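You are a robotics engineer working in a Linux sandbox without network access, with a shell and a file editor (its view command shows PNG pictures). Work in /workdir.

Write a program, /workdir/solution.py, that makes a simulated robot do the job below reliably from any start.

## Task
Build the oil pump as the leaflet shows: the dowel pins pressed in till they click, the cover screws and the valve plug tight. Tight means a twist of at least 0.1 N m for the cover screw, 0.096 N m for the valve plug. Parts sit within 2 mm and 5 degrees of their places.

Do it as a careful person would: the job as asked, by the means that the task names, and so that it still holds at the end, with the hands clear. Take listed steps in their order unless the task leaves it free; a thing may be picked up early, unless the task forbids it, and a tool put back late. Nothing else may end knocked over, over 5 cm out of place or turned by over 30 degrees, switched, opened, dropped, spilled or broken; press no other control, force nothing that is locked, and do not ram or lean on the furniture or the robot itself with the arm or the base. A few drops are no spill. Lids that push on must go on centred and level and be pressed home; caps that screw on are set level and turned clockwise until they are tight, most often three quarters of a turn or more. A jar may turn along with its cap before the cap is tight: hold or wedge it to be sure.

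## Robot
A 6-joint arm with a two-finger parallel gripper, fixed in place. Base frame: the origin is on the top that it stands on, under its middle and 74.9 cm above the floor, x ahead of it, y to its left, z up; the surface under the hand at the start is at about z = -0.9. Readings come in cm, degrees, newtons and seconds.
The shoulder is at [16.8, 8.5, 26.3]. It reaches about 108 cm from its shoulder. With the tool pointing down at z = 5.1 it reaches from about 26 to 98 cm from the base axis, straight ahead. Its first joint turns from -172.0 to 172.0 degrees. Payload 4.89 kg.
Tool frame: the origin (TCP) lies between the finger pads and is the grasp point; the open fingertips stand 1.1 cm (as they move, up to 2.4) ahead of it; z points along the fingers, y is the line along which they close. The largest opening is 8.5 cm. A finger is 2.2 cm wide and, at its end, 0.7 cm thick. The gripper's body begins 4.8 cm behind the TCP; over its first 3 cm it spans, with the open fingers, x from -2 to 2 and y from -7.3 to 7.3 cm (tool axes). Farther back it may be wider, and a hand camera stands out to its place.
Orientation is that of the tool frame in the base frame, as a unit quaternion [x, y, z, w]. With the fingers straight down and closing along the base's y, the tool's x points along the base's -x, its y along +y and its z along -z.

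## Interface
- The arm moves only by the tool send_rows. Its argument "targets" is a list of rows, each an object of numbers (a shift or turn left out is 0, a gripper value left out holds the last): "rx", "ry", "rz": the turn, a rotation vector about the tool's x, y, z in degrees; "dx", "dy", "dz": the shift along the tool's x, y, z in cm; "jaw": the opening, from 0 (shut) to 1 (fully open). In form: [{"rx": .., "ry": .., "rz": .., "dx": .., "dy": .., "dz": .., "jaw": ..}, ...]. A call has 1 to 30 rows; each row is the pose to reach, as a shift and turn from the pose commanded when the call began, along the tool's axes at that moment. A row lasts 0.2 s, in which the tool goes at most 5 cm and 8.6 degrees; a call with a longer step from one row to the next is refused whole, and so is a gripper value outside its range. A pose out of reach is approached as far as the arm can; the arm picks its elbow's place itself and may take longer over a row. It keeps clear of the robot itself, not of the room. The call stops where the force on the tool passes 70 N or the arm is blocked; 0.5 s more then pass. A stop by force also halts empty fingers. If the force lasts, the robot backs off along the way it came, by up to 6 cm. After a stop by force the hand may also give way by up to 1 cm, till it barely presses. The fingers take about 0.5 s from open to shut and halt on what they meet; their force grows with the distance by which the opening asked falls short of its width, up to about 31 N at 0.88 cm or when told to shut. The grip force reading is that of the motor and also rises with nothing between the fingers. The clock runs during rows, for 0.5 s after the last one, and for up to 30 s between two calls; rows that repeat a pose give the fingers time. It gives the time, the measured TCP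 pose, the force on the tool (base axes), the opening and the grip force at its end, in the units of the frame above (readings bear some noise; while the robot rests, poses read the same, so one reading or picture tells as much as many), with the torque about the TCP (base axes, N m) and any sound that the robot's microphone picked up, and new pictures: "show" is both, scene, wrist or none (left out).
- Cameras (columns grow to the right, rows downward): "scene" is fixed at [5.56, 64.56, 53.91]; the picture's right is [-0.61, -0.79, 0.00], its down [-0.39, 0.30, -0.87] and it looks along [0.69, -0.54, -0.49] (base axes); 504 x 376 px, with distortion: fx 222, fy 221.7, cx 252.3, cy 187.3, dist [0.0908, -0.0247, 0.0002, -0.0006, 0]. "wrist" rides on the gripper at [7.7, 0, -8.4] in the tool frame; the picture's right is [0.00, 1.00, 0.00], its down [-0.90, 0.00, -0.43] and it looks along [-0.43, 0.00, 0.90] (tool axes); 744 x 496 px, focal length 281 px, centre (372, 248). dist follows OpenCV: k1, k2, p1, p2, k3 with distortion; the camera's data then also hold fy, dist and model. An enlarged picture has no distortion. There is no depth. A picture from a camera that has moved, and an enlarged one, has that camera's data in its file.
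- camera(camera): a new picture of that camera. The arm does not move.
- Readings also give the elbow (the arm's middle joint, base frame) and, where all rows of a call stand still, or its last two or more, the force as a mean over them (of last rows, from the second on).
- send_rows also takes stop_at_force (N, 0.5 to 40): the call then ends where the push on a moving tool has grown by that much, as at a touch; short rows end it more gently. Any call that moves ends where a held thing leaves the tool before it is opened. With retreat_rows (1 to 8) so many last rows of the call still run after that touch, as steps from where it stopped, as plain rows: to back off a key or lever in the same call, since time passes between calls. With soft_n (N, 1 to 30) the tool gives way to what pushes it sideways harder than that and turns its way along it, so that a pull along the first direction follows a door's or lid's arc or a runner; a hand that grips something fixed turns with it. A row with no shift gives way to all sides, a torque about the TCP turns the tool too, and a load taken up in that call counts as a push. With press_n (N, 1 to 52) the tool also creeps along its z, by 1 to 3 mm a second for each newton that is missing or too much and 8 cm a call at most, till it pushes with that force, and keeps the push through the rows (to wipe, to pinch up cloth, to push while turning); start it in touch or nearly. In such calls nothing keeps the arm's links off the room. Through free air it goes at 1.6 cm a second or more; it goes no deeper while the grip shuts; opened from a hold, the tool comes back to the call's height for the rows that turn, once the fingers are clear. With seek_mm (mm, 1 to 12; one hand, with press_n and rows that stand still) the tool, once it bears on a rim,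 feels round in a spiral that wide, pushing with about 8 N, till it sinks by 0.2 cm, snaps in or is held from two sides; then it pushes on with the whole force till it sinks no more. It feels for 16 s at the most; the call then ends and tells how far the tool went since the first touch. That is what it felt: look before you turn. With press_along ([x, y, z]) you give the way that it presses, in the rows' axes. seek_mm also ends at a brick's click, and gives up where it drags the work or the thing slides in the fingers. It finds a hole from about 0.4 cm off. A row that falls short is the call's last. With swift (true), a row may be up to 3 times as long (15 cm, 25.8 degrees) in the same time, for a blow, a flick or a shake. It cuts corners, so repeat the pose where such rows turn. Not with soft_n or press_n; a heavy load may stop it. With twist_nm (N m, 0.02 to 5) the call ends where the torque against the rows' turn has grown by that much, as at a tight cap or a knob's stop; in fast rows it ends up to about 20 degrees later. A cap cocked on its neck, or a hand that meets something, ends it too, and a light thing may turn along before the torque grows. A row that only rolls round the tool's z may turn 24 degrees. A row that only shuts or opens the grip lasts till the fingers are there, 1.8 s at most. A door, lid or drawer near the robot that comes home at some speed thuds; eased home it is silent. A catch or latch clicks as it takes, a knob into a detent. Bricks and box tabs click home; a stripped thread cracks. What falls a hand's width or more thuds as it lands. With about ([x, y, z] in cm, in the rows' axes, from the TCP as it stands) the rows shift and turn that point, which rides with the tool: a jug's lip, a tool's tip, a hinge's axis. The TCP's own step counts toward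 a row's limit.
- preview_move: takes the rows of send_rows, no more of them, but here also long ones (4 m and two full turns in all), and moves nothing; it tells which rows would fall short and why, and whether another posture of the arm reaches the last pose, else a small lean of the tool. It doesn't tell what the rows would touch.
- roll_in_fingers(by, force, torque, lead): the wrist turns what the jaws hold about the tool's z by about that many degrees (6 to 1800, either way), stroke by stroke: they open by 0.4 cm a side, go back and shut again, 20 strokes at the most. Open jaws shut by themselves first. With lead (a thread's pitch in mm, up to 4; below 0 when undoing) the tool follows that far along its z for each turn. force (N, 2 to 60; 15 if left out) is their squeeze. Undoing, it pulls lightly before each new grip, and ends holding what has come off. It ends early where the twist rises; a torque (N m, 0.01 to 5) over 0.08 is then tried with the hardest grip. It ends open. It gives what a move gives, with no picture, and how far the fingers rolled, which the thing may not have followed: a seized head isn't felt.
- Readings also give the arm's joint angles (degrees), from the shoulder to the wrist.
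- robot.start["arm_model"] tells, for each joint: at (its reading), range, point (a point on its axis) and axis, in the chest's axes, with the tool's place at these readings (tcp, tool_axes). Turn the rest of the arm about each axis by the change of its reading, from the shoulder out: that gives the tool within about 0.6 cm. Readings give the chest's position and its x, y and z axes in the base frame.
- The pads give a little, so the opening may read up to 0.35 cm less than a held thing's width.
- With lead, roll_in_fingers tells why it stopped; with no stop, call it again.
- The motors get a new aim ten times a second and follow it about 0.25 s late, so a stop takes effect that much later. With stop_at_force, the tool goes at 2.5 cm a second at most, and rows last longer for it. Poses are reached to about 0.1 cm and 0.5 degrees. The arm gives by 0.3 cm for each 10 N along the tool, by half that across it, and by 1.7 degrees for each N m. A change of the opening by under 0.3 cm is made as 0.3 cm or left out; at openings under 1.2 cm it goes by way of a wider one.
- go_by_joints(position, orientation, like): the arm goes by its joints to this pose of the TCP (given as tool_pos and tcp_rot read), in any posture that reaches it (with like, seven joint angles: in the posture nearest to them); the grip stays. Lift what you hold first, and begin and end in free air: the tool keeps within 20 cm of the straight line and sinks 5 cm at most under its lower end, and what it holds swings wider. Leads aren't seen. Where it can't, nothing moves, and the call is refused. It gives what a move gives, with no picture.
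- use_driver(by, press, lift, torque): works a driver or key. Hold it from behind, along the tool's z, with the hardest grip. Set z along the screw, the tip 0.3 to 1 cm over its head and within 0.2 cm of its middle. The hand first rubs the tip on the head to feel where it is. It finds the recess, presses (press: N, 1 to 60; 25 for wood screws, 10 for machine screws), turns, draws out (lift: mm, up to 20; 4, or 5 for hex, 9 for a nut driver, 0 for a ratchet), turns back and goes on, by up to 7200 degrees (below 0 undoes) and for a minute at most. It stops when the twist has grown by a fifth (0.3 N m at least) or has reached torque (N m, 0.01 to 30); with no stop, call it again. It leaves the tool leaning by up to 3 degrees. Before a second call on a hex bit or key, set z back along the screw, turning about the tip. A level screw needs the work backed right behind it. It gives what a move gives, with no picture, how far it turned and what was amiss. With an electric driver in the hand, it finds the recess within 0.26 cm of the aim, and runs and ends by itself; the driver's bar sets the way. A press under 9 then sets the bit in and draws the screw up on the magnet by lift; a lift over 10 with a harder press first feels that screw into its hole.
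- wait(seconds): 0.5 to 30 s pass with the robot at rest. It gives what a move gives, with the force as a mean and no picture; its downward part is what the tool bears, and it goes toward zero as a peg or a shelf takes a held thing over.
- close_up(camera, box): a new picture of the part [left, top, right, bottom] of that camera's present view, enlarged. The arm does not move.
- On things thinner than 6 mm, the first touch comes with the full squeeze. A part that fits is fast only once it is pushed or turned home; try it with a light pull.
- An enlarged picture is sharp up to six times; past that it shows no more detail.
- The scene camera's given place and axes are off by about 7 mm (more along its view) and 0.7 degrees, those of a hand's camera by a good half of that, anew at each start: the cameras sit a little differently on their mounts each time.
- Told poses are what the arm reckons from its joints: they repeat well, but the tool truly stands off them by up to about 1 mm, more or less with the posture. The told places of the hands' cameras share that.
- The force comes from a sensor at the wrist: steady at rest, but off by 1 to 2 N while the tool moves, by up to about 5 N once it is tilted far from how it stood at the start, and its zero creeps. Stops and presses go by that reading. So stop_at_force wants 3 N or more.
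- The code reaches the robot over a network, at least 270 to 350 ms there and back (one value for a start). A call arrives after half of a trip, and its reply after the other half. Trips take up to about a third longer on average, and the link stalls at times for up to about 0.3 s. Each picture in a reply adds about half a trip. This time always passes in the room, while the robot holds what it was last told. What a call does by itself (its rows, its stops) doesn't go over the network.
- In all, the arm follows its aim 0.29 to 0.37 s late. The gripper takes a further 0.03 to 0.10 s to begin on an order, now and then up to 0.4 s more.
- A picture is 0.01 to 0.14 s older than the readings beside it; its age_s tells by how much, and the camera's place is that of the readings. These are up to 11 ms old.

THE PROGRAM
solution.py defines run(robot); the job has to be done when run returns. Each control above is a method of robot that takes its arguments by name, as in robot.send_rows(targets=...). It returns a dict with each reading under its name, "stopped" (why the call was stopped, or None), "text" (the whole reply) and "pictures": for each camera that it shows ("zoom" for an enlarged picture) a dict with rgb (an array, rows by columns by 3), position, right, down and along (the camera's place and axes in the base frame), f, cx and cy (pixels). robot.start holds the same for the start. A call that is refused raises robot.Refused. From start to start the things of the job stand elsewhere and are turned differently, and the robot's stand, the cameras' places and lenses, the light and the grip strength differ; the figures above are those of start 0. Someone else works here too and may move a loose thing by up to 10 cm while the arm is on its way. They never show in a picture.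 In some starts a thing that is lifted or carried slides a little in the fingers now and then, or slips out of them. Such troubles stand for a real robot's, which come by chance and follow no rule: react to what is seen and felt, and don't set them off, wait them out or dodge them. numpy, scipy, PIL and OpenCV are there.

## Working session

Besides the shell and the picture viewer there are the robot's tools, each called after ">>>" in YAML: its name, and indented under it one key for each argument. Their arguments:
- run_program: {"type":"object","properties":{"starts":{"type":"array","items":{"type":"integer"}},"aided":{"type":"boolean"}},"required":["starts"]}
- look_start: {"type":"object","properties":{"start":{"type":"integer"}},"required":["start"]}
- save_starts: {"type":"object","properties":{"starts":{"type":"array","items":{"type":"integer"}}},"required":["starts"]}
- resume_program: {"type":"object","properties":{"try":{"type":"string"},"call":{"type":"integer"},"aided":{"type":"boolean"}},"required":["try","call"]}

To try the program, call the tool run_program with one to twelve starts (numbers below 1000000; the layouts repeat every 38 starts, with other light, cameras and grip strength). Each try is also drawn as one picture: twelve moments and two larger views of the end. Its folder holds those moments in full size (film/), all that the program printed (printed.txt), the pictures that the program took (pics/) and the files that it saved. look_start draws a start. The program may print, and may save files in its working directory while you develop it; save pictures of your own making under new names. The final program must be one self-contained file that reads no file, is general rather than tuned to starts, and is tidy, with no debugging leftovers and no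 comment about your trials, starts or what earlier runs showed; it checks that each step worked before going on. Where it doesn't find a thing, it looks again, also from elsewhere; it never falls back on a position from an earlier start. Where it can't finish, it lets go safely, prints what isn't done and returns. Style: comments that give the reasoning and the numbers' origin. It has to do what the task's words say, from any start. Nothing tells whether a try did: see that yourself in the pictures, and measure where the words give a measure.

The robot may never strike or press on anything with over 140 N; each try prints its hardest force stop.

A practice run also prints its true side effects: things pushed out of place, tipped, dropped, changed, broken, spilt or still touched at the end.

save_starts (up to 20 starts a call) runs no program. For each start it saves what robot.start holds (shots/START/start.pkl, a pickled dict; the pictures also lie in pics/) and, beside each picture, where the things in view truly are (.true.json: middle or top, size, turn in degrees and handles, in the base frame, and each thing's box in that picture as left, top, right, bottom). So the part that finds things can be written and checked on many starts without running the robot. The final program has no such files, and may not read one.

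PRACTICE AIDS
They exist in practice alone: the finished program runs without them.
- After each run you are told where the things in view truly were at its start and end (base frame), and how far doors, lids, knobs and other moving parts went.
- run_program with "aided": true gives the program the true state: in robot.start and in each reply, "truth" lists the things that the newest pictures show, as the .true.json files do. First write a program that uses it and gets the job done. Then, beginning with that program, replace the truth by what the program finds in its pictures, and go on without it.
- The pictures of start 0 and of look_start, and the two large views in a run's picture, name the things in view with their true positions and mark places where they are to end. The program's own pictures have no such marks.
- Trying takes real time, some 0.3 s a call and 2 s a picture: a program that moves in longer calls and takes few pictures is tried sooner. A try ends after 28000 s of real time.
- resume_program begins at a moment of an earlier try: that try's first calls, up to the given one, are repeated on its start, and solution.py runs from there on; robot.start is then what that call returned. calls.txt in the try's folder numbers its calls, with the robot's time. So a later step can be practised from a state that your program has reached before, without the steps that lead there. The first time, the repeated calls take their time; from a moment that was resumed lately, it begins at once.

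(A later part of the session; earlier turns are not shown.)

```bash
cd /workdir; cat src/60_grasp.py src/70_handle.py
```

```text
# ------------------------------------------------------------------------------------------------
# Choosing grasps
# ------------------------------------------------------------------------------------------------

LEANS = (0, 15, 30, 38, 45, 52, 62, 75, 90, 115, 140, 160, 180)  # between fingers and a part's axis
FLOOR_GAP = 0.07     # least gap under the fingertips at a grasp
RELEASE_SLACK = 0.8  # by how much the jaws open to let go
# Room left beside the fingers, by how much they open wider than the part, and the merit of that.
ROOMS = ((0.1, 0.55, 0.0), (0.25, 0.9, 1.2), (0.7, 1.5, 1.8))


@dataclass
class Seat:
    """Where a part is to be let go."""
    pose: np.ndarray
    entry: float      # so far above that pose, the part is just outside its hole
    shortfall: float  # so far above that pose, it is deep enough to be let go
    mark: tuple       # (shape, pose) of edges nearby, by which a picture corrects the arm's error
    force: float = 4.0     # with which it is pushed in at the most
    in_line: bool = False  # whether the fingers must be in line with the part, to turn it


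@dataclass
class Hold:
    thing: Thing
    width: float
    inner: np.ndarray  # the thing's pose in the tool frame
    opening: float     # with which the fingers come down round it


def inside_pad(tool, points, width):
    """How far points lie inside the outline of the pads."""
    x, _, z = carried(inverse(tool), points).T
    depth = fingertip(width) - z
    return np.minimum.reduce([PAD_WIDTH / 2 - np.abs(x), depth, PAD_LENGTH - depth])


@functools.lru_cache(maxsize=None)
def ways_to_hold(kind, grip):
    """Tool poses that close along y on a grip that runs along z, and the merit of each.

    A pad touches a round part along a line. The longer that line, the less the part can swivel;
    and the pads must miss whatever bulges beyond the grip's width."""
    line = np.outer(np.linspace(grip.low, grip.high, 40), UP)
    span = grip.high - grip.low
    profile = np.unique(np.c_[length(kind.shape.corners[:, :2]), kind.shape.corners[:, 2]].round(1), axis=0)
    bulges = [(share * np.sqrt(radius ** 2 - grip.width ** 2 / 4), 0, z) for radius, z in profile
              for share in np.linspace(-1, 1, 9) if radius > 0.6 * grip.width and not grip.by_ends]
    tools, merits = [], []
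    for lean, side, beyond, z in itertools.product(LEANS, (1, -1), (0.29, 0.44, 0.7, PAD_WIDTH / 2),
                                                   np.arange(grip.low - 1, grip.high + 1, 0.12)):
        x = side * (PAD_WIDTH / 2 * abs(np.cos(np.radians(lean))) - beyond)
        tool = shift(x, 0, z) @ turn(Y, side * lean) @ turn(X, 180) @ shift(z=-fingertip(grip.width))
        touch = span * np.clip(inside_pad(tool, line, grip.width) / 0.2, 0, 1).mean()
        firmness = min(1, touch / min(span, 0.8))
        if firmness > 0.35 and not (bulges and inside_pad(tool, bulges, grip.width).max() > -0.15):
            tools.append(tool)
            merits.append(2.5 * firmness + 0.5 * beyond - min(lean, 90) / 90)
    return np.array(tools), np.array(merits)


def grip_frames(kind, grip):
    """The frames in a part along whose y the jaws can close on the grip."""
    if grip.by_ends:
        return np.array([turn(UP, spin) @ turn(Y, 90) @ turn(UP, side)
                         for spin in range(0, 360, 90) for side in (90, 270)])
    spins = np.subtract(grip.flats, 90) if grip.flats else range(0, 360, 6 if kind.period else 12)
    return np.array([turn(UP, spin) for spin in spins])


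def comfort(tools):
    """From 0 at a joint's limit to 1 at 20 degrees from every limit."""
    joints = joints_for(tools)[..., None]
    return np.nan_to_num(np.abs(joints - JOINT_RANGES).min((-1, -2)) / 20).clip(0, 1)


def ease_of_seating(tools, seat, terrain, width, coarse=False):
    """The merit of each tool pose at a seat: the fingers let the part go deep, the camera looks
    down on it, the joints have room. Minus infinity where it cannot be done."""
    shut = [fingertips(width)]
    short = -terrain.clearance(tools, width + RELEASE_SLACK, shut, coarse).reshape(tools.shape[:-2])
    possible = (short <= seat.shortfall) & reachable(moved(tools, (seat.entry + 1.5) * UP))
    possible &= axis_of(tools)[..., 2] < -0.2
    merit = (0.6 * comfort(tools) - 2 * axis_of(tools)[..., 2] - 0.5 * axis_of(tools @ CAMERA)[..., 2]
             - 1.5 * (short + 0.1).clip(0, 9) / (seat.shortfall + 0.1))
    return np.where(possible, merit, -np.inf)


def alike(tools, tool):
    """Which tool poses are turned less than 20 degrees from this one."""
    return (tools[..., :3, :3] * tool[:3, :3]).sum((-1, -2)) > 1 + 2 * np.cos(np.radians(20))


class Planner:
    """Chooses how to take a thing, among all grips, leans and turns about its axis."""

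    def __init__(self, rover, thing):
        self.arm, self.thing = rover.arm, thing
        self.terrains = [rover.bench.terrain(room, [thing]) for room, _, _ in ROOMS]
        self.bare = rover.bench.terrain(0, [thing])
        pose, corners = thing.pose, thing.corners()
        if not thing.kind.period:  # round: its frame is turned so that y is level
            pose = level(place_of(pose), heading(axis_of(pose))) @ turn(Y, angle_between(axis_of(pose), UP))
        # A thing rests on what is under it, so a small gap there is an error of measurement.
        gap = self.bare.gap(corners[corners[:, 2] < corners[:, 2].min() + 0.01])
        self.error = UP * (gap if abs(gap) < 0.25 else 0)
        self.ends = [moved(pose, -self.error) @ turn(X, flip) for flip in (0, 180)[:1 + thing.kind.flips]]

    def can_reach(self, tool):
        way = sweep(self.arm.aim, tool)
        return way is not None and self.arm.would_reach(way)

    def room_at(self, tools, width, coarse=False):
        """For each tool pose the index of the widest of ROOMS that is free, or -1."""
        shut = [fingertips(width)]
        free = np.flatnonzero((axis_of(tools)[:, 2] < -0.45) & reachable(moved(tools, 3 * UP)))
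        free = free[self.bare.gap(carried(tools[free], shut[0][[0, 1, -2, -1]])) > FLOOR_GAP]
        rooms = np.full(len(tools), -1)
        for terrain, (_, slack, _) in zip(self.terrains, ROOMS):
            free = free[terrain.clearance(tools[free], max(1.3, width + slack), shut, coarse) > FLOOR_GAP]
            rooms[free] += 1
        return rooms

    def best(self, grip, seat):
        """The (merit, tool pose, Hold) of the best grasp on a grip, which also serves at the seat if
        one is given."""
        kind = self.thing.kind
        holds, merits = ways_to_hold(kind, grip)
        if seat and seat.in_line:
            in_line = (axis_of(holds)[:, 2] < -0.999) & (np.abs(place_of(holds)[:, 0]) < 0.01)
            holds, merits = holds[in_line], merits[in_line]
        in_part = grip_frames(kind, grip)[:, None] @ holds
        tools = np.array(self.ends)[:, None, None] @ in_part
        merits = merits + 0.6 * comfort(tools) - axis_of(tools)[..., 2]
        for tried in self.thing.tried:
            merits -= alike(tools, tried)
        bonus = np.array([merit for _, _, merit in ROOMS] + [-np.inf])
        rooms = self.room_at(tools.reshape(-1, 4, 4), grip.width, True).reshape(merits.shape)
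        alternatives = round(360 / kind.period) if kind.period else len(in_part)
        ease = np.zeros((1,) + in_part.shape[:2])
        if seat:  # the part's symmetry lets it be seated in several turns
            seated = (seat.pose @ in_part).reshape(alternatives, -1, len(holds), 4, 4)
            ease = ease_of_seating(seated, seat, self.bare, grip.width, True)
        for _ in range(400):  # the likeliest is checked closely, till one keeps its promise
            total = merits + bonus[rooms] + np.tile(ease.max(0), (len(ease), 1))
            end, spin, way = choice = np.unravel_index(total.argmax(), total.shape)
            if np.isinf(total[choice]):
                break
            rooms[end, spin] = np.minimum(rooms[end, spin], self.room_at_some(
                tools[end, spin], total[end, spin] > total[choice] - 0.5, grip.width))
            turns = np.s_[:, spin % ease.shape[1], way]
            if seat:
                ease[turns] = np.minimum(ease[turns], ease_of_seating(seated[turns], seat, self.bare, grip.width))
            if merits[choice] + bonus[rooms[choice]] + ease[turns].max() < total[choice] - 0.1:
                continue
            if not self.can_reach(tools[choice]):
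                merits[alike(tools, tools[choice])] = -np.inf
            elif seat and not self.can_reach(seated[turns][ease[turns].argmax()]):
                ease[alike(seated, seated[turns][ease[turns].argmax()])] = -np.inf
            else:
                opening = max(1.3, grip.width + ROOMS[rooms[choice]][1])
                hold = Hold(self.thing, grip.width, inverse(in_part[spin, way]), opening)
                return total[choice], moved(tools[choice], self.error), hold
        return None

    def room_at_some(self, tools, which, width):
        rooms = np.full(len(tools), len(ROOMS))
        rooms[which] = self.room_at(tools[which], width)
        return rooms

    def for_seat(self, seat):
        """The (tool pose, Hold) of a grasp that serves at the seat, if there is one."""
        grasps = (self.best(grip, seat) for grip in self.thing.kind.grips
                  if not grip.by_ends and (grip.flats or not seat.in_line))
        return next((grasp[1:] for grasp in grasps if grasp), None)

    def anyhow(self):
        grasps = filter(None, (self.best(grip, None) for grip in self.thing.kind.grips))
        return max(grasps, key=lambda grasp: grasp[0], default=())[1:]

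    def stroke(self):
        """For a thing in a corner: the tool pose that sets the shut fingertips on it, and the shift
        that draws it out. A thing that rolls comes along by half of that, so the tips have to reach
        over it by as much."""
        corners = self.thing.corners() - self.error
        middle = corners.mean(0)
        cells = np.moveaxis(np.mgrid[-100:101, -100:101, :1], 0, -1)[:, :, 0]
        free = self.bare.height(middle + 0.1 * cells) < middle[2]
        distances = 0.1 * ndimage.distance_transform_edt(free).clip(0, 25)

        def room_after(by):
            room = distances[tuple(np.rint((corners + by - middle)[:, :2] * 10 + 100).astype(int).T)]
            return room.mean() + room.min()

        strokes = []
        for yaw, side, lean, over in itertools.product(range(0, 360, 10), (1, -1), (0, 8, 16, 24),
                                                       (0.25, 0.4, 0.7, 1.1)):
            way = polar(1, yaw)
            tool = hand_down(middle, heading(side * way), -side * lean)
            top = carried(inverse(tool), corners)[:, 2].min()
            tool = tool @ shift(side * (PAD_WIDTH / 2 - over), 0, top - fingertip(0))
            gain = room_after(over * way) - room_after(0)
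            path = np.array([moved(tool, share * over * way) for share in (0, 1, 2)])
            if gain > 0 and self.terrains[0].clearance(path, 0).min() > 0.15:
                strokes.append((gain * (1 - lean / 50) * (1 + comfort(tool)), tool, 2 * (over - 0.1) * way))
        strokes.sort(key=lambda stroke: -stroke[0])
        return next((stroke[1:] for stroke in strokes[:20] if self.can_reach(stroke[1])), None)


# ------------------------------------------------------------------------------------------------
# Taking, carrying and inserting
# ------------------------------------------------------------------------------------------------

# Where a part lands on its hole's rim, it is tried so far (ahead, aside, turned) from there; first
# along the line of sight, in which a picture tells least.
SECOND_TRIES = ((0.13, 0, 1.5), (-0.13, 0, -1.5), (0, 0.13, -3), (0, -0.13, 3), (0.27, 0, 0), (-0.27, 0, 0))


class Handler:
    """Takes things, lays them down where they are easier to take, and puts them into holes."""

    def __init__(self, scout):
        self.scout, self.rover, self.bench, self.arm = scout, scout.rover, scout.bench, scout.rover.arm

    def take(self, kind, seat):
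        """Ends holding a thing of the kind in a way that serves at the seat."""
        near = None
        for _ in range(10):
            thing = self.scout.find(kind, near)
            near = place_of(thing.pose)
            if not self.scout.locate(thing):
                self.bench.forget(thing)
                continue
            planner = Planner(self.rover, thing)
            if grasp := planner.for_seat(seat):
                return self.grasp(*grasp)
            if grasp := kind is DRIVER and planner.for_seat(self.driver_seat()) or planner.anyhow():
                self.grasp(*grasp)
                self.put_down()
            elif stroke := planner.stroke():
                self.draw_out(thing, *stroke)
            else:
                raise Setback(f"the fingers find no room at the {kind.name}")
        raise Setback(f"the {kind.name} cannot be taken the right way round")

    def offset_of(self, shape, pose, view=None):
        """How far from its known place a shape shows, which is the arm's error in this posture;
        exactly zero if it does not show."""
        view = view or self.rover.close_view(place_of(pose), 3 * shape.size + 2)
        seen = refine(shape, [view], pose, SHIFT_FREEDOM, stiffness=ONE_VIEW)
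        return place_of(seen - pose) if agreement(shape, [view], seen) > 0.3 else np.zeros(3)

    def reach_round(self, thing, tool, opening):
        """Lowers the open fingers round a thing, and gives the tool pose as corrected by a last look
        from just above it. If that look fails again and again, something merely hides the thing."""
        thing.tried += (tool,)
        sunk = thing.corners()[:, 2].max() - carried(tool, fingertips(opening))[:, 2].min()
        self.rover.approach(moved(tool, (sunk + 0.7) * UP), opening)
        offset = self.offset_of(thing.shape, thing.pose)
        if not offset.any() and len(thing.tried) < 3:
            raise Setback(f"the {thing.kind.name} is no longer seen in its place")
        tool = moved(tool, offset)
        if self.arm.feel(tool, 5, step=0.3):
            if apart(self.arm.pose, tool) > 0.3:
                raise Setback(f"the fingers met something beside the {thing.kind.name}")
            self.arm.go(moved(tool, 0.1 * UP))
        return tool

    def grasp(self, tool, hold):
        arm, thing = self.arm, hold.thing
        tool = self.reach_round(thing, tool, hold.opening)
        arm.set_jaws(0)
        if abs(arm.opening - hold.width) > 0.3:
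            arm.set_jaws(hold.opening)
            raise Setback(f"the jaws did not close on the {thing.kind.name}")
        hold.inner = moved(hold.inner, place_of(inverse(arm.pose) @ tool) * (1, 0, 1))
        self.rover.hold, thing.sunk_to = hold, None
        arm.lift(1.5)
        self.check_hold()
        return thing

    def draw_out(self, thing, tool, way):
        arm = self.arm
        self.rover.approach(moved(tool, 5 * UP))
        arm.feel(moved(tool, self.offset_of(thing.shape, thing.pose) + 0.05 * UP), 4, step=0.3)
        arm.follow([arm.aim] * 4 + straight(arm.aim, moved(arm.aim, way), 0.1),
                   press_n=3, press_along=(-UP @ tool[:3, :3]).tolist())
        thing.pose = moved(thing.pose, way / 2)
        arm.lift(3)

    def check_hold(self):
        if abs(self.arm.opening - self.rover.hold.width) > 0.3:
            raise Setback(f"the {self.rover.hold.thing.kind.name} has slipped")

    def look_in_hand(self):
        """Measures anew how the thing sits in the fingers; gives the picture of what lies beyond."""
        hold, kind = self.rover.hold, self.rover.hold.thing.kind
        view = self.rover.close_view(place_of(self.arm.pose @ hold.inner), 3 * kind.shape.size + 6)
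        merit, pose = in_fingers(kind, view, self.arm.pose, hold.inner)
        if merit < LIKELY:
            raise Setback(f"the {kind.name} sits oddly in the fingers")
        hold.inner = inverse(self.arm.pose) @ pose
        self.rover.mask_load(view)
        return view

    def let_go(self):
        """Opens the jaws and lifts them clear."""
        hold, arm = self.rover.hold, self.arm
        if hold:
            hold.thing.pose, hold.thing.tried, self.rover.hold = arm.pose @ hold.inner, (), None
        if arm.squeezes:
            arm.set_jaws(max(1.3, arm.opening + RELEASE_SLACK))
        arm.lift(3)

    def free_spots(self):
        """Bare places on the bench among the parts and well within reach, the roomiest first."""
        xs, ys = np.meshgrid(np.arange(-40, 41), np.arange(-35, 36))
        points = carried(self.scout.work_area, np.dstack([xs, ys, 0 * xs]))
        room = ndimage.distance_transform_edt(self.rover.terrain(1.0).height(points) < self.bench.floor + 0.1)
        merit = np.minimum(room, 11) - 0.2 * np.abs(length((points - SHOULDER)[..., :2]) - 56)
        return [points[spot] for spot in peaks(merit * (np.abs(xs) < 30) * (np.abs(ys) < 22), 9, 0)]

    def lay_down(self):
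        """Puts the held thing on a free place: on end if it can stand, or else lying."""
        with suppress(Setback):
            self.look_in_hand()
        hold, kind = self.rover.hold, self.rover.hold.thing.kind
        attitudes = []
        for tilt in range(-62, 63):
            pose = hand_down((0, 0, 0), 0, tilt) @ hold.inner
            slant = angle_between(axis_of(pose), UP)
            cost = min(min(abs(slant - rest), abs(180 - slant - rest) if kind.flips else 180) + 8 * (rest > 0)
                       for rest in kind.tilts)
            attitudes.append((cost + 0.05 * abs(tilt), tilt, -carried(pose, kind.shape.corners)[:, 2].min()))
        terrain = self.rover.terrain(1.0)
        for (_, tilt, height), spot in itertools.product(sorted(attitudes), self.free_spots()[:3]):
            tools = np.array([hand_down(spot + height * UP, yaw, tilt) for yaw in range(0, 360, 15)])
            for tool in self.by_ease(tools[terrain.clearance(tools, hold.width + RELEASE_SLACK) > -0.15]):
                with suppress(NoWay):
                    self.rover.approach(moved(tool, 1.5 * UP))
                    self.arm.feel(moved(tool, -0.5 * UP), 3, step=0.1)
                    return self.let_go()
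        raise Setback(f"there is no place to lay the {kind.name} down")

    def by_ease(self, tools):
        """The tool poses, first those far from the joints' limits and near the present posture."""
        ways = np.nan_to_num(np.abs(joints_for(tools) - joints_for(self.arm.aim))).max(-1, initial=0)
        return tools[np.argsort(ways / 1000 - comfort(tools))]

    def driver_seat(self):
        stand = self.bench.pose_of(STAND)
        place = carried(stand, (0, 0, STAND_HEIGHT - STAND_DEPTH + DRIVER_TIP))
        return Seat(level(place, heading(self.bench.pose_of(DRIVER)[:3, 0])), STAND_DEPTH, 0.3,
                    (STAND.shape, stand), 6)

    def put_down(self):
        if self.rover.hold.thing.kind is not DRIVER:
            return self.lay_down()
        self.scout.follow_stand()
        self.insert(self.driver_seat())
        return self.let_go()

    def line_up(self, seat):
        """Brings the held thing over its seat; gives the tool pose that would seat it."""
        hold, terrain = self.rover.hold, self.rover.terrain(0)
        poses = np.array([seat.pose @ turn(UP, yaw) for yaw in np.arange(0, 360, hold.thing.kind.period or 12)])
        for _ in range(4):
            tools = poses @ inverse(hold.inner)
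            merits = ease_of_seating(tools, seat, terrain, hold.width) + 0.3 * alike(tools, self.arm.pose)
            for k in np.argsort(-merits)[:np.isfinite(merits).sum()]:
                with suppress(NoWay):
                    self.rover.approach(moved(tools[k], (seat.entry + 0.9) * UP))
                    break
            else:
                break
            self.check_hold()
            offset = self.offset_of(*seat.mark, self.look_in_hand())
            tool = moved(poses[k], offset) @ inverse(hold.inner)
            if apart(tool, tools[k]) < 0.4 and turned_by(tool, tools[k]) < 5:
                return tool
        raise Setback(f"the {hold.thing.kind.name} cannot be seated as it is held")

    def insert(self, seat):
        """Lowers the held thing into its seat and keeps hold of it."""
        arm, hold = self.arm, self.rover.hold
        for ahead, aside, yaw in (0, 0, 0), *SECOND_TRIES:
            tool = self.line_up(seat)
            way = unit(np.cross(tool[:3, 1], UP))
            tool = moved(tool, ahead * way + aside * np.cross(UP, way))
            tool = tool @ hold.inner @ turn(UP, yaw) @ inverse(hold.inner)
            room = self.rover.terrain(0).clearance(tool, hold.width)[0]
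            arm.go(moved(tool, (seat.entry + 0.3) * UP), step=0.5)
            touched = arm.feel(moved(tool, np.clip(-room, -0.15, seat.shortfall) * UP), seat.force, step=0.15)
            self.check_hold()
            if not touched or (place_of(arm.pose) - place_of(tool))[2] < seat.shortfall + 0.2:
                return
            arm.go(moved(tool, (seat.entry + 0.9) * UP), step=0.5)
        raise Setback(f"the {hold.thing.kind.name} does not go in")

    def press_on(self, thing, force):
        """Pushes straight down on a thing's highest point with the shut fingertips."""
        point = max(thing.corners(), key=lambda corner: corner[2])
        tools = np.array([hand_down(point + (fingertip(0) + 0.6) * UP, yaw) for yaw in range(0, 360, 15)])
        self.rover.approach(self.by_ease(tools)[0])
        self.arm.feel(moved(self.arm.aim, -3.5 * UP), force, step=0.12)
        self.arm.lift(3)

    def recover(self):
        """Frees the hand after a setback. A thing that has fallen is first looked for right below."""
        arm = self.arm
        for put_down in self.put_down, self.put_down, self.lay_down, self.lay_down:
            if self.rover.hold and arm.squeezes:
                with suppress(Setback):
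                    arm.lift(3)
                    put_down()
        if hold := self.rover.hold:
            if arm.squeezes:
                raise Lost(f"the {hold.thing.kind.name} cannot be laid down")
            hold.thing.pose = arm.pose @ hold.inner
            fall = max(self.rover.terrain(0).gap(hold.thing.corners()), 0)
            hold.thing.pose, self.rover.hold = moved(hold.thing.pose, -fall * UP), None
        with suppress(Setback):
            self.let_go()
```

```bash
cd /workdir; cat src/80_build.py exp/dbg.py exp/dbg2.py; cat dev/sum.sh; cat dev/lib.py; cat mk.sh
```

```text
# ------------------------------------------------------------------------------------------------
# The steps of the leaflet
# ------------------------------------------------------------------------------------------------

# Heights of the parts' middles over the pump's face, from their sizes and their holes' depths.
ROTOR_HOME, PLUNGER_HOME, SPRING_HOME = -1.25, -3.13, -1.08
DOWEL_STARTED, DOWEL_HOME = 0.55, 0.15
SCREW_STARTED, SCREW_HOME = 0.62, 0.02
PLUG_STARTED, PLUG_HOME = 1.52, 1.1
SCREW_PITCH, PLUG_PITCH = 0.1, 0.15  # M6 and M16 x 1.5
TOLERANCE = 0.15  # of a part's height; the task allows 0.2
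TIGHT = 0.28      # N m: the task's 0.1 with ample margin for the wrist sensor's error of about 0.05


class Builder:
    """Every step can be begun anew after a setback: it first looks at what is already done."""

    def __init__(self, robot):
        self.arm, self.bench = Arm(robot), Bench()
        self.rover = Rover(self.arm, self.bench)
        self.scout = Scout(self.rover)
        self.handler = Handler(self.scout)
        self.tight = set()  # the screws whose twist has grown

    def steps(self):
        return [("finding the things", self.survey),
                ("the outer rotor", self.fit_outer_rotor),
                ("the inner rotor", self.fit_inner_rotor),
                *((f"dowel pin {k + 1}", functools.partial(self.fit_dowel, hole))
                  for k, hole in enumerate(DOWEL_HOLES)),
                ("the cover", self.fit_cover),
                *((f"setting cover screw {k + 1}", functools.partial(self.set_screw, hole))
                  for k, hole in enumerate(SCREW_HOLES)),
                ("tightening the cover screws", self.tighten_screws),
                ("the relief plunger", functools.partial(self.fit_in_bore, PLUNGER, PLUNGER_HOME)),
                ("the relief spring", functools.partial(self.fit_in_bore, SPRING, SPRING_HOME)),
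                ("the valve plug", self.fit_plug)]

    def persist(self, name, step):
        self.arm.sounds = ""
        for _ in range(10):
            try:
                return step()
            except (Setback, self.arm.robot.Refused) as setback:
                print(f"{name}: {setback}")
                self.handler.recover()
        raise Lost(f"{name} did not work out")

    def rise_to(self, z):
        self.arm.go(raised(self.arm.aim, max(1, z - place_of(self.arm.pose)[2])))

    def survey(self):
        self.bench.clear()
        self.rise_to(38)
        self.scout.survey()

    def on_pump(self, place, z, yaw=0.0):
        return self.bench.pump @ level((place[0], place[1], z), yaw)

    def on_cover(self, hole, z):
        return level(carried(self.bench.pose_of(COVER), hole - SHAFT + z * UP), 0)

    def stands_proud(self, part, pose, sunk_to, least=LIKELY):
        """How far a part stands above the pose, going by its edges above the height sunk_to in its
        own frame; infinity if it is not seen there. Deep in a bore, it shows only from straight above."""
        shape = part.kind.shape.above(sunk_to)
        top = carried(pose, (0, 0, shape.corners[:, 2].max()))
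        depth = -self.bench.terrain(0, [part]).gap(top[None])
        views = self.rover.views_of(top, shape.size, without=[part], slant=min(40, round(heading((depth, 0.25)))))
        merit, found = seated_fit(part.kind, shape, views, pose)
        if merit < least:
            return np.inf
        part.pose, part.sunk_to = found, sunk_to
        return place_of(found - pose)[2]

    def put(self, kind, seat, rest, sunk_to, tolerance=TOLERANCE):
        """Lets a part go at its seat and sees that it comes to the pose rest; one that has hung up
        gets a light push."""
        for part in self.bench.loose(kind):
            if length(place_of(part.pose - rest)[:2]) < 1.5:
                if self.stands_proud(part, rest, sunk_to, SURE) < tolerance:
                    return part
        part = self.handler.take(kind, seat)
        self.handler.insert(seat)
        self.handler.let_go()
        proud = self.stands_proud(part, rest, sunk_to)
        if tolerance < proud < np.inf:
            self.handler.press_on(part, 6)
            proud = self.stands_proud(part, rest, sunk_to)
        if proud > tolerance:
            raise Setback(f"the {kind.name} is not seen in its place")
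        return part

    def fit_outer_rotor(self):
        """It fills its pocket, so the fingers stay above the face and it slides the last centimetre."""
        home = self.on_pump((0, 0), ROTOR_HOME)
        seat = Seat(home @ shift(z=1.1), 1.35, 0.7, (PUMP_FACE, self.bench.pump), 6)
        self.put(OUTER_ROTOR, seat, home, 1.0).fitted = True

    def fit_inner_rotor(self):
        """Its four lobes mesh with the outer rotor's five, so it is turned 5/4 as far as that is."""
        yaw = heading((inverse(self.bench.pump) @ self.bench.pose_of(OUTER_ROTOR))[:3, 0])
        home = self.on_pump(SHAFT, ROTOR_HOME, 1.25 * wrap(yaw, OUTER_ROTOR.period))
        seat = Seat(home, 4.05, 1.0, (PUMP_FACE, self.bench.pump), 6)
        self.put(INNER_ROTOR, seat, home, 1.0).fitted = True

    def has_clicked(self):
        return "snap" in self.arm.sounds or "click" in self.arm.sounds

    def fit_dowel(self, hole):
        """The pin is stood in its hole, taken anew from straight above, and pushed till it clicks."""
        started = self.on_pump(hole, DOWEL_STARTED)
        pin = self.put(DOWEL, Seat(started, 0.56, 0.15, (PUMP_FACE, self.bench.pump)), started, 0.0, 0.35)
        if not self.has_clicked():
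            self.push_by_sides(pin)
        for force in 15, 28, 40:
            if not self.has_clicked():
                self.handler.press_on(pin, force)
        if self.stands_proud(pin, self.on_pump(hole, DOWEL_HOME), 0.0) > TOLERANCE:
            self.arm.sounds = ""
            raise Setback("the dowel pin has not gone home")
        pin.fitted = True

    def push_by_sides(self, pin):
        """The jaws keep the pin upright, but slip on it at about 20 N. Their tips begin 0.85 cm over
        the pump's face and stop short of it."""
        arm = self.arm
        place = np.r_[place_of(pin.pose)[:2], place_of(self.bench.pump)[2] + 0.85 + fingertip(0.77)]
        tools = np.array([hand_down(place, yaw) for yaw in range(0, 360, 15)])
        room = self.bench.terrain(0.5, [pin]).clearance(tools, 2.0)
        tool = self.handler.reach_round(pin, self.handler.by_ease(tools[room >= room.max() - 0.1])[0], 2.0)
        arm.set_jaws(0)
        for depth in np.arange(0.15, 1.5, 0.15):
            arm.follow([moved(tool, -depth * UP)] * 2)
            if self.has_clicked() or place_of(tool - arm.pose)[2] > 0.7:
                break
        arm.follow([arm.pose])
        self.handler.let_go()

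    def fit_cover(self):
        home = self.on_pump(SHAFT, 0)
        self.put(COVER, Seat(home, 1.55, 0.15, (PUMP_FACE, self.bench.pump), 8), home, 0.1).fitted = True

    def set_screw(self, hole):
        started = self.on_cover(hole, SCREW_STARTED)
        seat = Seat(started, 1.11, 0.4, (COVER.shape, self.bench.pose_of(COVER)))
        self.put(SCREW, seat, started, 0.3, 0.25).fitted = True

    def tighten_screws(self):
        """The heads are measured once the screwdriver, which hides them, is back in its stand."""
        screws = [min(self.bench.all(SCREW), key=lambda screw: apart(screw.pose, self.on_pump(hole, 0)))
                  for hole in SCREW_HOLES]
        for screw, hole in zip(screws, SCREW_HOLES):
            self.drive_home(screw, hole)
        self.return_driver()
        for screw, hole in zip(screws, SCREW_HOLES):
            if self.stands_proud(screw, self.on_pump(hole, SCREW_HOME), 0.6) > TOLERANCE:
                self.tight.remove(screw)
                raise Setback("a cover screw is not down on the cover")

    def drive_home(self, screw, hole):
        """A call of use_driver makes about two of a screw's six turns, and leaves the hand leaning.
        It also works the handle up between the pads; in its stand the screwdriver is taken anew."""
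        for _ in range(14):
            if screw in self.tight:
                return
            head = max(place_of(screw.pose - self.bench.pump)[2], SCREW_HOME) + SCREW.shape.corners[:, 2].max()
            seat = Seat(self.on_cover(hole, head + 0.6 + DRIVER_TIP), 0.0, 0.0,
                        (COVER.shape, self.bench.pose_of(COVER)), in_line=True)
            if not self.rover.hold:
                self.handler.take(DRIVER, seat)
            tool, inner = self.handler.line_up(seat), self.rover.hold.inner
            tip = carried(inner, -DRIVER_TIP * UP)  # 9.3 cm ahead of the TCP when freshly taken
            if length(tip[:2]) > 0.35 or tip[2] < 7.8 or angle_between(axis_of(inner), -UP) > 3.5:
                self.handler.put_down()
                continue
            self.arm.go(tool, step=0.5)
            turned, stop = self.arm.drive(3000, TIGHT)
            screw.pose = moved(screw.pose, -SCREW_PITCH * turned / 360 * UP)
            if "twist" in stop:
                self.tight.add(screw)
            self.arm.lift(1.5)
        raise Setback("a cover screw does not get tight")

    def return_driver(self):
        for _ in range(3):
            if self.rover.hold:
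                self.handler.put_down()
            driver = self.scout.find(DRIVER)
            if not self.scout.locate(driver):
                self.bench.forget(driver)
            elif apart(driver.pose, self.handler.driver_seat().pose) < 0.7:
                return
            else:
                self.handler.take(DRIVER, self.handler.driver_seat())
        raise Setback("the screwdriver is not back in its stand")

    def fit_in_bore(self, kind, z):
        """The fingers reach no deeper than the bore's mouth, from where the part slides down. Its
        height there is known less well, but the plug pushes home what may be left."""
        at_mouth = self.on_pump(VALVE_MOUTH, VALVE_MOUTH[2] - kind.shape.corners[:, 2].min())
        seat = Seat(at_mouth @ shift(z=-1.2), 1.2, 0.5, (TOWER_TOP, self.bench.pump))
        self.put(kind, seat, self.on_pump(VALVE_MOUTH, z), 0.9, 0.6).fitted = True

    def fit_plug(self):
        started = self.on_pump(VALVE_MOUTH, PLUG_STARTED)
        seat = Seat(started, 0.3, 0.1, (TOWER_TOP, self.bench.pump), in_line=True)
        plug = self.put(PLUG, seat, started, -0.2, 0.2)
        self.screw_in(plug)
        if self.stands_proud(plug, self.on_pump(VALVE_MOUTH, PLUG_HOME), -0.2) > TOLERANCE:
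            raise Setback("the valve plug is not down on its seat")
        plug.fitted = True

    def screw_in(self, plug):
        """Turns the plug by its flats, a third of a turn at a time, with the fingertips 0.2 cm over
        its flange. The hand follows the thread down and keeps the last joint between -120 and 90."""
        def turn_back():
            arm.roll(-60 * round((joints_for(arm.aim)[5] + 90) / 60), opening)

        arm, opening = self.arm, 3.1
        place = place_of(plug.pose) + (0.15 + fingertip(1.9)) * UP
        tools = np.array([hand_down(place, heading(plug.pose[:3, 0]) + yaw) for yaw in range(0, 360, 60)])
        tool = tools[np.nan_to_num(np.abs(joints_for(tools)[:, 5] + 90), nan=360).argmin()]
        tool = self.handler.reach_round(plug, tool, opening)
        lowest = place_of(tool - plug.pose + self.on_pump(VALVE_MOUTH, PLUG_HOME))[2]
        for _ in range(20):
            idle = arm.twist
            sink = min(PLUG_PITCH / 3, place_of(arm.aim)[2] - lowest)
            met = arm.roll(120, 0, sink, step=5, twist_nm=0.08) or abs(arm.twist - idle) > 0.1
            for _ in range(12 if met else 0):
                if abs(arm.twist - idle) > TIGHT:
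                    arm.follow([arm.pose])
                    return self.handler.let_go()
                arm.roll(2.5)
            if not arm.squeezes:
                raise Setback("the jaws have slipped off the valve plug")
            turn_back()
        raise Setback("the valve plug does not get tight")

    def withdraw(self):
        """Whatever is still held by now cannot be laid down, and is let go where it touches."""
        if self.arm.squeezes:
            with suppress(Setback):
                self.arm.feel(moved(self.arm.aim, (self.bench.floor - place_of(self.arm.aim)[2]) * UP), 4, 0.5)
            with suppress(Setback):
                self.handler.let_go()
        with suppress(Setback):
            self.rise_to(25)


def run(robot):
    builder = Builder(robot)
    steps = builder.steps()
    try:
        while steps:
            builder.persist(*steps[0])
            steps.pop(0)
        print("The pump is built.")
    except Lost as reason:
        print(f"Stopped, as {reason}. Not done: {', '.join(name for name, _ in steps)}.")
    builder.withdraw()

import pickle,time,os
np.set_printoptions(precision=2,suppress=True,linewidth=170,legacy='1.25')
LOG=open('log.txt','a'); G={}
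def log(*a):
    arm=G.get('arm'); print(f"[{G.get('n',0)} {arm.reply['time'] if arm else 0:.0f}]",*a,file=LOG,flush=True)
def rel(p):
    try: q=inverse(G['bench'].pump)@p
    except Exception: q=p
    return f"{place_of(q)} t{angle_between(axis_of(q),UP):.1f} h{heading(axis_of(q)):.0f} y{heading(q[:3,0]):.1f}"
def pack(v): return dict(rgb=cv2.imencode('.jpg',np.uint8(v.rgb.clip(0,255)),[1,96,cv2.IMWRITE_JPEG_SAMPLING_FACTOR,cv2.IMWRITE_JPEG_SAMPLING_FACTOR_444])[1],told=v.told,focal=v.focal,centre=v.centre,usable=cv2.imencode('.png',v.usable)[1],mount=np.linalg.inv(v.told)@v.pose)
def state():
    b=G['bench']; return dict(things=[(t.kind.name,t.pose,t.fitted) for t in b.things],floor=b.floor,unseen=b.unseen,mount=G['rover'].mount,tint=G['scout'].bench_tint,n=G.get('n',0))
def dump(name,**d):
    os.makedirs('d',exist_ok=True)
    pickle.dump(state()|{k:([pack(x) for x in v] if isinstance(v,list) and v and isinstance(v[0],View) else v) for k,v in d.items()},open(f"d/{G.get('n',0):04d}_{name}.pkl",'wb'))
def wrapm(cls,name):
    def deco(f):
        old=getattr(cls,name); setattr(cls,name,lambda s,*a,**k:f(old,s,*a,**k))
    return deco
class Counted:
    def __init__(s,r): s.r=r; s.start=r.start; s.Refused=r.Refused
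    def __getattr__(s,n):
        def f(**k):
            G['n']=G.get('n',0)+1; return getattr(s.r,n)(**k)
        return f
@wrapm(Arm,'__init__')
def _(old,s,robot): old(s,Counted(robot)); G['arm']=s
@wrapm(Scout,'__init__')
def _(old,s,rover): old(s,rover); G.update(scout=s,rover=rover,bench=rover.bench)
@wrapm(Scout,'calibrate')
def _(old,s):
    p=s.bench.pump; old(s); log('calibrated',place_of(s.bench.pump),'first',rel(p),place_of(s.rover.mount),turn_vector(s.rover.mount),np.array([agreement(PUMP_FACE,[v],s.bench.pump) for v in G['views']]))
@wrapm(Rover,'views_of')
def _(old,s,*a,**k): G['views']=old(s,*a,**k); return G['views']
@wrapm(Scout,'sort_out')
def _(old,s,views,centre,reach):
    log('sort_out',reach,[k.name for k in s.missing()]); dump('sort',views=views,centre=centre,reach=reach); old(s,views,centre,reach); log('  still missing',[k.name for k in s.missing()]); dump('sorted')
@wrapm(Scout,'recognise')
def _(old,s,*a,**k): r=old(s,*a,**k); G.setdefault('rec',[]).append(r); return r
@wrapm(Scout,'examine')
def _(old,s,spot,size):
    G['rec']=[]; st=state(); r=old(s,spot,size); dump('examine',views=G['views'],spot=spot,before=st)
    log(' examine',carried(inverse(s.bench.pump),spot).round(1),[(round(m,2),k.name) for m,k,p in G['rec']],rel(r.pose) if r else 'NOTHING'); return r

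def rd(): r=G['arm'].reply; return f"F{r['ft_force']} Tz{r['wrist_torque'][2]} o{r['opening']} {r.get('heard') or ''}"
@wrapm(Builder,'persist')
def _(old,s,name,step):
    def st():
        log('STEP',name)
        if s.bench.things: dump('step',step=name)
        try: return step()
        except (Setback,s.arm.robot.Refused) as e: log('SETBACK',str(e)[:110]); raise
    return old(s,name,st)
@wrapm(Scout,'locate')
def _(old,s,th):
    p=th.pose; G['rec']=[]; st=state(); r=old(s,th); dump('locate',views=G['views'],kind=th.kind.name,prior=p,pose=th.pose)
    log(' locate',th.kind.name,r,f'{agreement(th.shape,G["views"],th.pose):.2f}',rel(th.pose),f'moved {apart(p,th.pose):.2f}'); return r
@wrapm(Handler,'grasp')
def _(old,s,T,h):
    g=inverse(h.inner)
    log(f' grasp w{h.width} open{h.opening:.1f} lean{angle_between(axis_of(g),-UP):.0f} tilt{angle_between(axis_of(T),-UP):.0f} cam{T[2,0]:.1f} tipmid',carried(g,(0,0,fingertip(h.width))))
    return old(s,T,h)
@wrapm(Handler,'draw_out')
def _(old,s,th,T,way):
    log(' stroke',rel(T),way@G['bench'].pump[:3,:3]); old(s,th,T,way)
@wrapm(Handler,'offset_of')
def _(old,s,sh,p,view=None):
    v=view or s.rover.close_view(place_of(p),3*sh.size+2); r=old(s,sh,p,v)
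    if not view: dump('hover',views=[v],prior=p)
    log('   mark' if view else '   hover',r,f'{agreement(sh,[v],refine(sh,[v],p,SHIFT_FREEDOM,stiffness=40)):.2f}'); return r
_inf=in_fingers
def in_fingers(kind,v,tool,i0):
    dump('hand',views=[v],kind=kind.name,tool=tool,inner=i0); m,p=_inf(kind,v,tool,i0); q=inverse(tool)@p
    log('   in hand',place_of(q-i0),turn_vector(q@inverse(i0)).round(0),f'{m:.2f}',G['arm'].opening); return m,p
@wrapm(Handler,'line_up')
def _(old,s,seat): G['goal']=old(s,seat); return G['goal']
@wrapm(Handler,'press_on')
def _(old,s,th,f): log(' press_on',th.kind.name,f); old(s,th,f)
@wrapm(Handler,'insert')
def _(old,s,seat):
    G['ins']=1
    try: return old(s,seat)
    finally: G['ins']=0
@wrapm(Arm,'feel')
def _(old,s,pose,force,step=.15):
    r=old(s,pose,force,step)
    if r or (G.get('ins') and step<1): log('   feel',r,place_of(s.pose)-place_of(G['goal'] if G.get('ins') and step<1 else pose),rd())
    return r
@wrapm(Arm,'note')
def _(old,s,r):
    old(s,r)
    if 'arm' in G and (r.get('heard') or 'turned' in r or length(np.array(r['ft_force']))>15): log('   !',r.get('turned'),r['stopped'],rel(s.pose),rd())
@wrapm(Arm,'roll')
def _(old,s,a,*b,**k):
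    r=old(s,a,*b,**k)
    if a>0: log('   roll',a,(r or '')[:40],rel(s.pose)[:20],rd())
    return r
@wrapm(Handler,'lay_down')
def _(old,s): th=s.rover.hold.thing; old(s); log(' laid',rel(th.pose))
_sf=seated_fit
def seated_fit(kind,shape,views,pose):
    m,p=_sf(kind,shape,views,pose); dump('seat',views=views,kind=kind.name,prior=pose,pose=p,lowest=shape._lowest); log(' seated',kind.name,f'{m:.2f}',rel(p)); return m,p
@wrapm(Builder,'steps')
def _(old,s):
    S=old(s)
    if os.path.exists('/workdir/resume.txt') and s.arm.reply['time']>1:
        a=open('/workdir/resume.txt').read().split('\n'); d=pickle.load(open(a[0].strip(),'rb')); K={k.name:k for k in list(globals().values()) if isinstance(k,Kind)}
        for n,p,f in d['things']: s.bench.add(K[n],p).fitted=f
        s.bench.floor=d['floor']; s.bench.unseen=d['unseen']; s.rover.mount=d['mount']; s.scout.bench_tint=d['tint']; G['n']=d['n']
        S=S[[n for n,_ in S].index(d['step']):]
        if a[1:] and a[1].strip(): env=globals()|dict(S=S,s=s); exec('\n'.join(a[1:]),env); S=env['S']
    return S
@wrapm(Rover,'__init__')
def _(old,s,arm,bench):
    if 'wrist' not in arm.robot.start.get('pictures',{}): arm.robot.start=dict(arm.robot.start,pictures=arm.robot.r.camera(camera='wrist')['pictures'])
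    old(s,arm,bench)
_run=run
def run(robot):
    if 'tool_pos' not in robot.start: robot.start.update(robot.wait(seconds=.5))
    try: _run(robot)
    except Exception:
        import traceback; log('CRASH',traceback.format_exc()[-900:])
    import resource; log('END cpu',round(time.process_time()),'MB',resource.getrusage(0).ru_maxrss//1000)
# compact digest of run logs
for d in "$@"; do echo "== $d"; grep -E "SETBACK|CRASH|Error|END|NOTHING|stroke|laid|press_on|False 0|still missing \['|thud|crack" $d/log.txt | cut -c1-150; done
import pickle,time,sys,glob,json,os
for f in sorted(glob.glob('/workdir/src/*.py')): exec(compile(open(f).read(),f,'exec'))
np.set_printoptions(precision=2,suppress=True,linewidth=170)
def draw(view,shape,pose,im=None,col=(255,0,0),r=14):
    im=(255*(view.rgb/255.)**.75).astype(np.uint8) if im is None else im
    for u in view.project(carried(pose,shape.edges(pose,view.eye)[0])):
        if abs(u).max()<4000: cv2.circle(im,(int(u[0]*16),int(u[1]*16)),r,col,-1,cv2.LINE_AA,4)
    return im
def sheet(ims,out='/workdir/pics/m.png',cols=3,scale=1):
    ims=[cv2.resize(i,None,fx=scale,fy=scale,interpolation=cv2.INTER_AREA) for i in ims]
    while len(ims)%cols: ims.append(0*ims[0])
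    cv2.imwrite(out,np.vstack([np.hstack(ims[i:i+cols]) for i in range(0,len(ims),cols)])[...,::-1])
def unpack(d,mount):
    T=d['told']; v=View(dict(rgb=d['rgb'],position=T[:3,3],right=T[:3,0],down=T[:3,1],along=T[:3,2],f=d['focal'],cx=d['centre'][0]+.5,cy=d['centre'][1]+.5),mount); v.usable=d['usable']; return v
def survey_data(start):
    d=pickle.load(open(sorted(glob.glob(f'/workdir/runs/*_start{start}/survey.pkl'))[-1],'rb'))
    for k in('wide','front','sharp'): d[k]=[unpack(x,d['mount']) for x in d[k]]
    return d
def rundir(start): return sorted(glob.glob(f'/workdir/runs/*_start{start}'))[-1] if not isinstance(start,str) else '/workdir/runs/'+start
def pic(f):
    p=json.load(open(f[:-4]+'.json')); p['rgb']=cv2.imread(f)[...,::-1]; return p
def pics(start,kind='zoom'): return sorted(glob.glob(rundir(start)+f'/pics/*_{kind}.png'),key=lambda f:int(os.path.basename(f).split('_')[0]))
def crop(v,shape,p,w,size=(460,340)):
    im=(255*(v.rgb/255.)**.75).astype(np.uint8); c=v.project(place_of(p)); s=size[0]/(w*v.scale_at(place_of(p)))
    M=np.array([[s,0,size[0]/2-s*c[0]],[0,s,size[1]/2-s*c[1]]]); im=cv2.warpAffine(im,M,size,flags=cv2.INTER_CUBIC)
    if shape:
        for u in v.project(carried(p,shape.edges(p,v.eye)[0]))@M[:,:2].T+M[:,2]: cv2.circle(im,(int(u[0]*16),int(u[1]*16)),10,(255,0,0),-1,cv2.LINE_AA,4)
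    return im
KINDS={k.name:k for k in list(globals().values()) if isinstance(k,Kind)}
def unpack2(d):
    return unpack(d|dict(rgb=cv2.imdecode(d['rgb'],1),usable=cv2.imdecode(d['usable'],0)),d['mount'])
def mkbench(d):
    b=Bench(); b.floor=d['floor']; b.unseen=d['unseen']
    for n,p,f in d['things']: b.add(KINDS[n],p).fitted=f
    return b
def load(start,pat,i=0):
    d=pickle.load(open(sorted(glob.glob(rundir(start)+f'/d/*{pat}.pkl'))[i],'rb'))
    if 'views' in d: d['views']=[unpack2(x) for x in d['views']]
    d['bench']=mkbench(d); return d
cd /workdir; cat src/*.py $(for f in "$@"; do echo exp/$f.py; done) > solution.py; python3 -c "exec(open('solution.py').read())"
```

```bash
cd /workdir; ls runs/035_start13 runs/035_start13/d | head -40; grep -n "STEP" runs/035_start13/log.txt | head -30; grep -n STEP runs/035_start37/log.txt | head; grep -n STEP runs/035_start20/log.txt | head -30; ls shots | tr '\n' ' '
```

```text
runs/035_start13:
calls.txt
d
film
film.png
log.txt
pics
printed.txt
solution.py

runs/035_start13/d:
0099_sort.pkl
0108_examine.pkl
0117_examine.pkl
0126_examine.pkl
0135_examine.pkl
0144_examine.pkl
0153_examine.pkl
0162_examine.pkl
0171_examine.pkl
0180_examine.pkl
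0189_examine.pkl
0198_examine.pkl
0207_examine.pkl
0216_examine.pkl
0233_examine.pkl
0242_examine.pkl
0251_examine.pkl
0251_sorted.pkl
0251_step.pkl
0260_locate.pkl
0268_hover.pkl
0275_hand.pkl
0288_seat.pkl
0288_step.pkl
0297_locate.pkl
0307_hover.pkl
0314_hand.pkl
0328_seat.pkl
0328_step.pkl
1:[0 0] STEP finding the things
21:[251 307] STEP the outer rotor
29:[288 357] STEP the inner rotor
37:[328 409] STEP dowel pin 1
48:[386 491] STEP dowel pin 2
59:[446 574] STEP the cover
67:[481 632] STEP setting cover screw 1
81:[541 729] STEP setting cover screw 2
89:[576 779] STEP setting cover screw 3
103:[639 874] STEP tightening the cover screws
108:[663 904] STEP tightening the cover screws
121:[726 989] STEP tightening the cover screws
154:[814 1460] STEP tightening the cover screws
196:[1026 2006] STEP the relief plunger
228:[1198 2273] STEP the relief plunger
260:[1369 2528] STEP the relief plunger
292:[1540 2784] STEP the relief plunger
324:[1711 3042] STEP the relief plunger
356:[1882 3300] STEP the relief plunger
388:[2053 3555] STEP the relief plunger
420:[2224 3813] STEP the relief plunger
452:[2395 4069] STEP the relief plunger
484:[2566 4324] STEP the relief plunger
1:[0 0] STEP finding the things
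18:[216 300] STEP the outer rotor
26:[251 352] STEP the inner rotor
34:[289 413] STEP dowel pin 1
66:[460 699] STEP dowel pin 1
98:[631 986] STEP dowel pin 1
127:[782 1240] STEP dowel pin 1
132:[797 1263] STEP dowel pin 1
137:[812 1286] STEP dowel pin 1
142:[827 1309] STEP dowel pin 1
1:[0 0] STEP finding the things
18:[208 277] STEP the outer rotor
28:[249 335] STEP the inner rotor
38:[287 395] STEP dowel pin 1
49:[345 478] STEP dowel pin 2
60:[404 561] STEP the cover
68:[439 616] STEP setting cover screw 1
76:[474 670] STEP setting cover screw 2
90:[543 768] STEP setting cover screw 3
98:[578 821] STEP tightening the cover screws
144:[728 1563] STEP the relief plunger
152:[754 1609] STEP the relief plunger
160:[795 1658] STEP the relief spring
168:[830 1706] STEP the valve plug
173:[847 1728] STEP the valve plug
233:[1128 2150] STEP the valve plug
295:[1405 2578] STEP the valve plug
357:[1682 3021] STEP the valve plug
419:[1960 3463] STEP the valve plug
481:[2235 3905] STEP the valve plug
535:[2477 4290] STEP the valve plug
595:[2758 4728] STEP the valve plug
643:[2976 5066] STEP the valve plug
0 1 10 11 12 13 14 15 16 17 18 19 2 20 21 22 23 24 25 26 27 28 29 3 30 31 32 33 34 35 36 37 4 5 6 7 8 9 
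```

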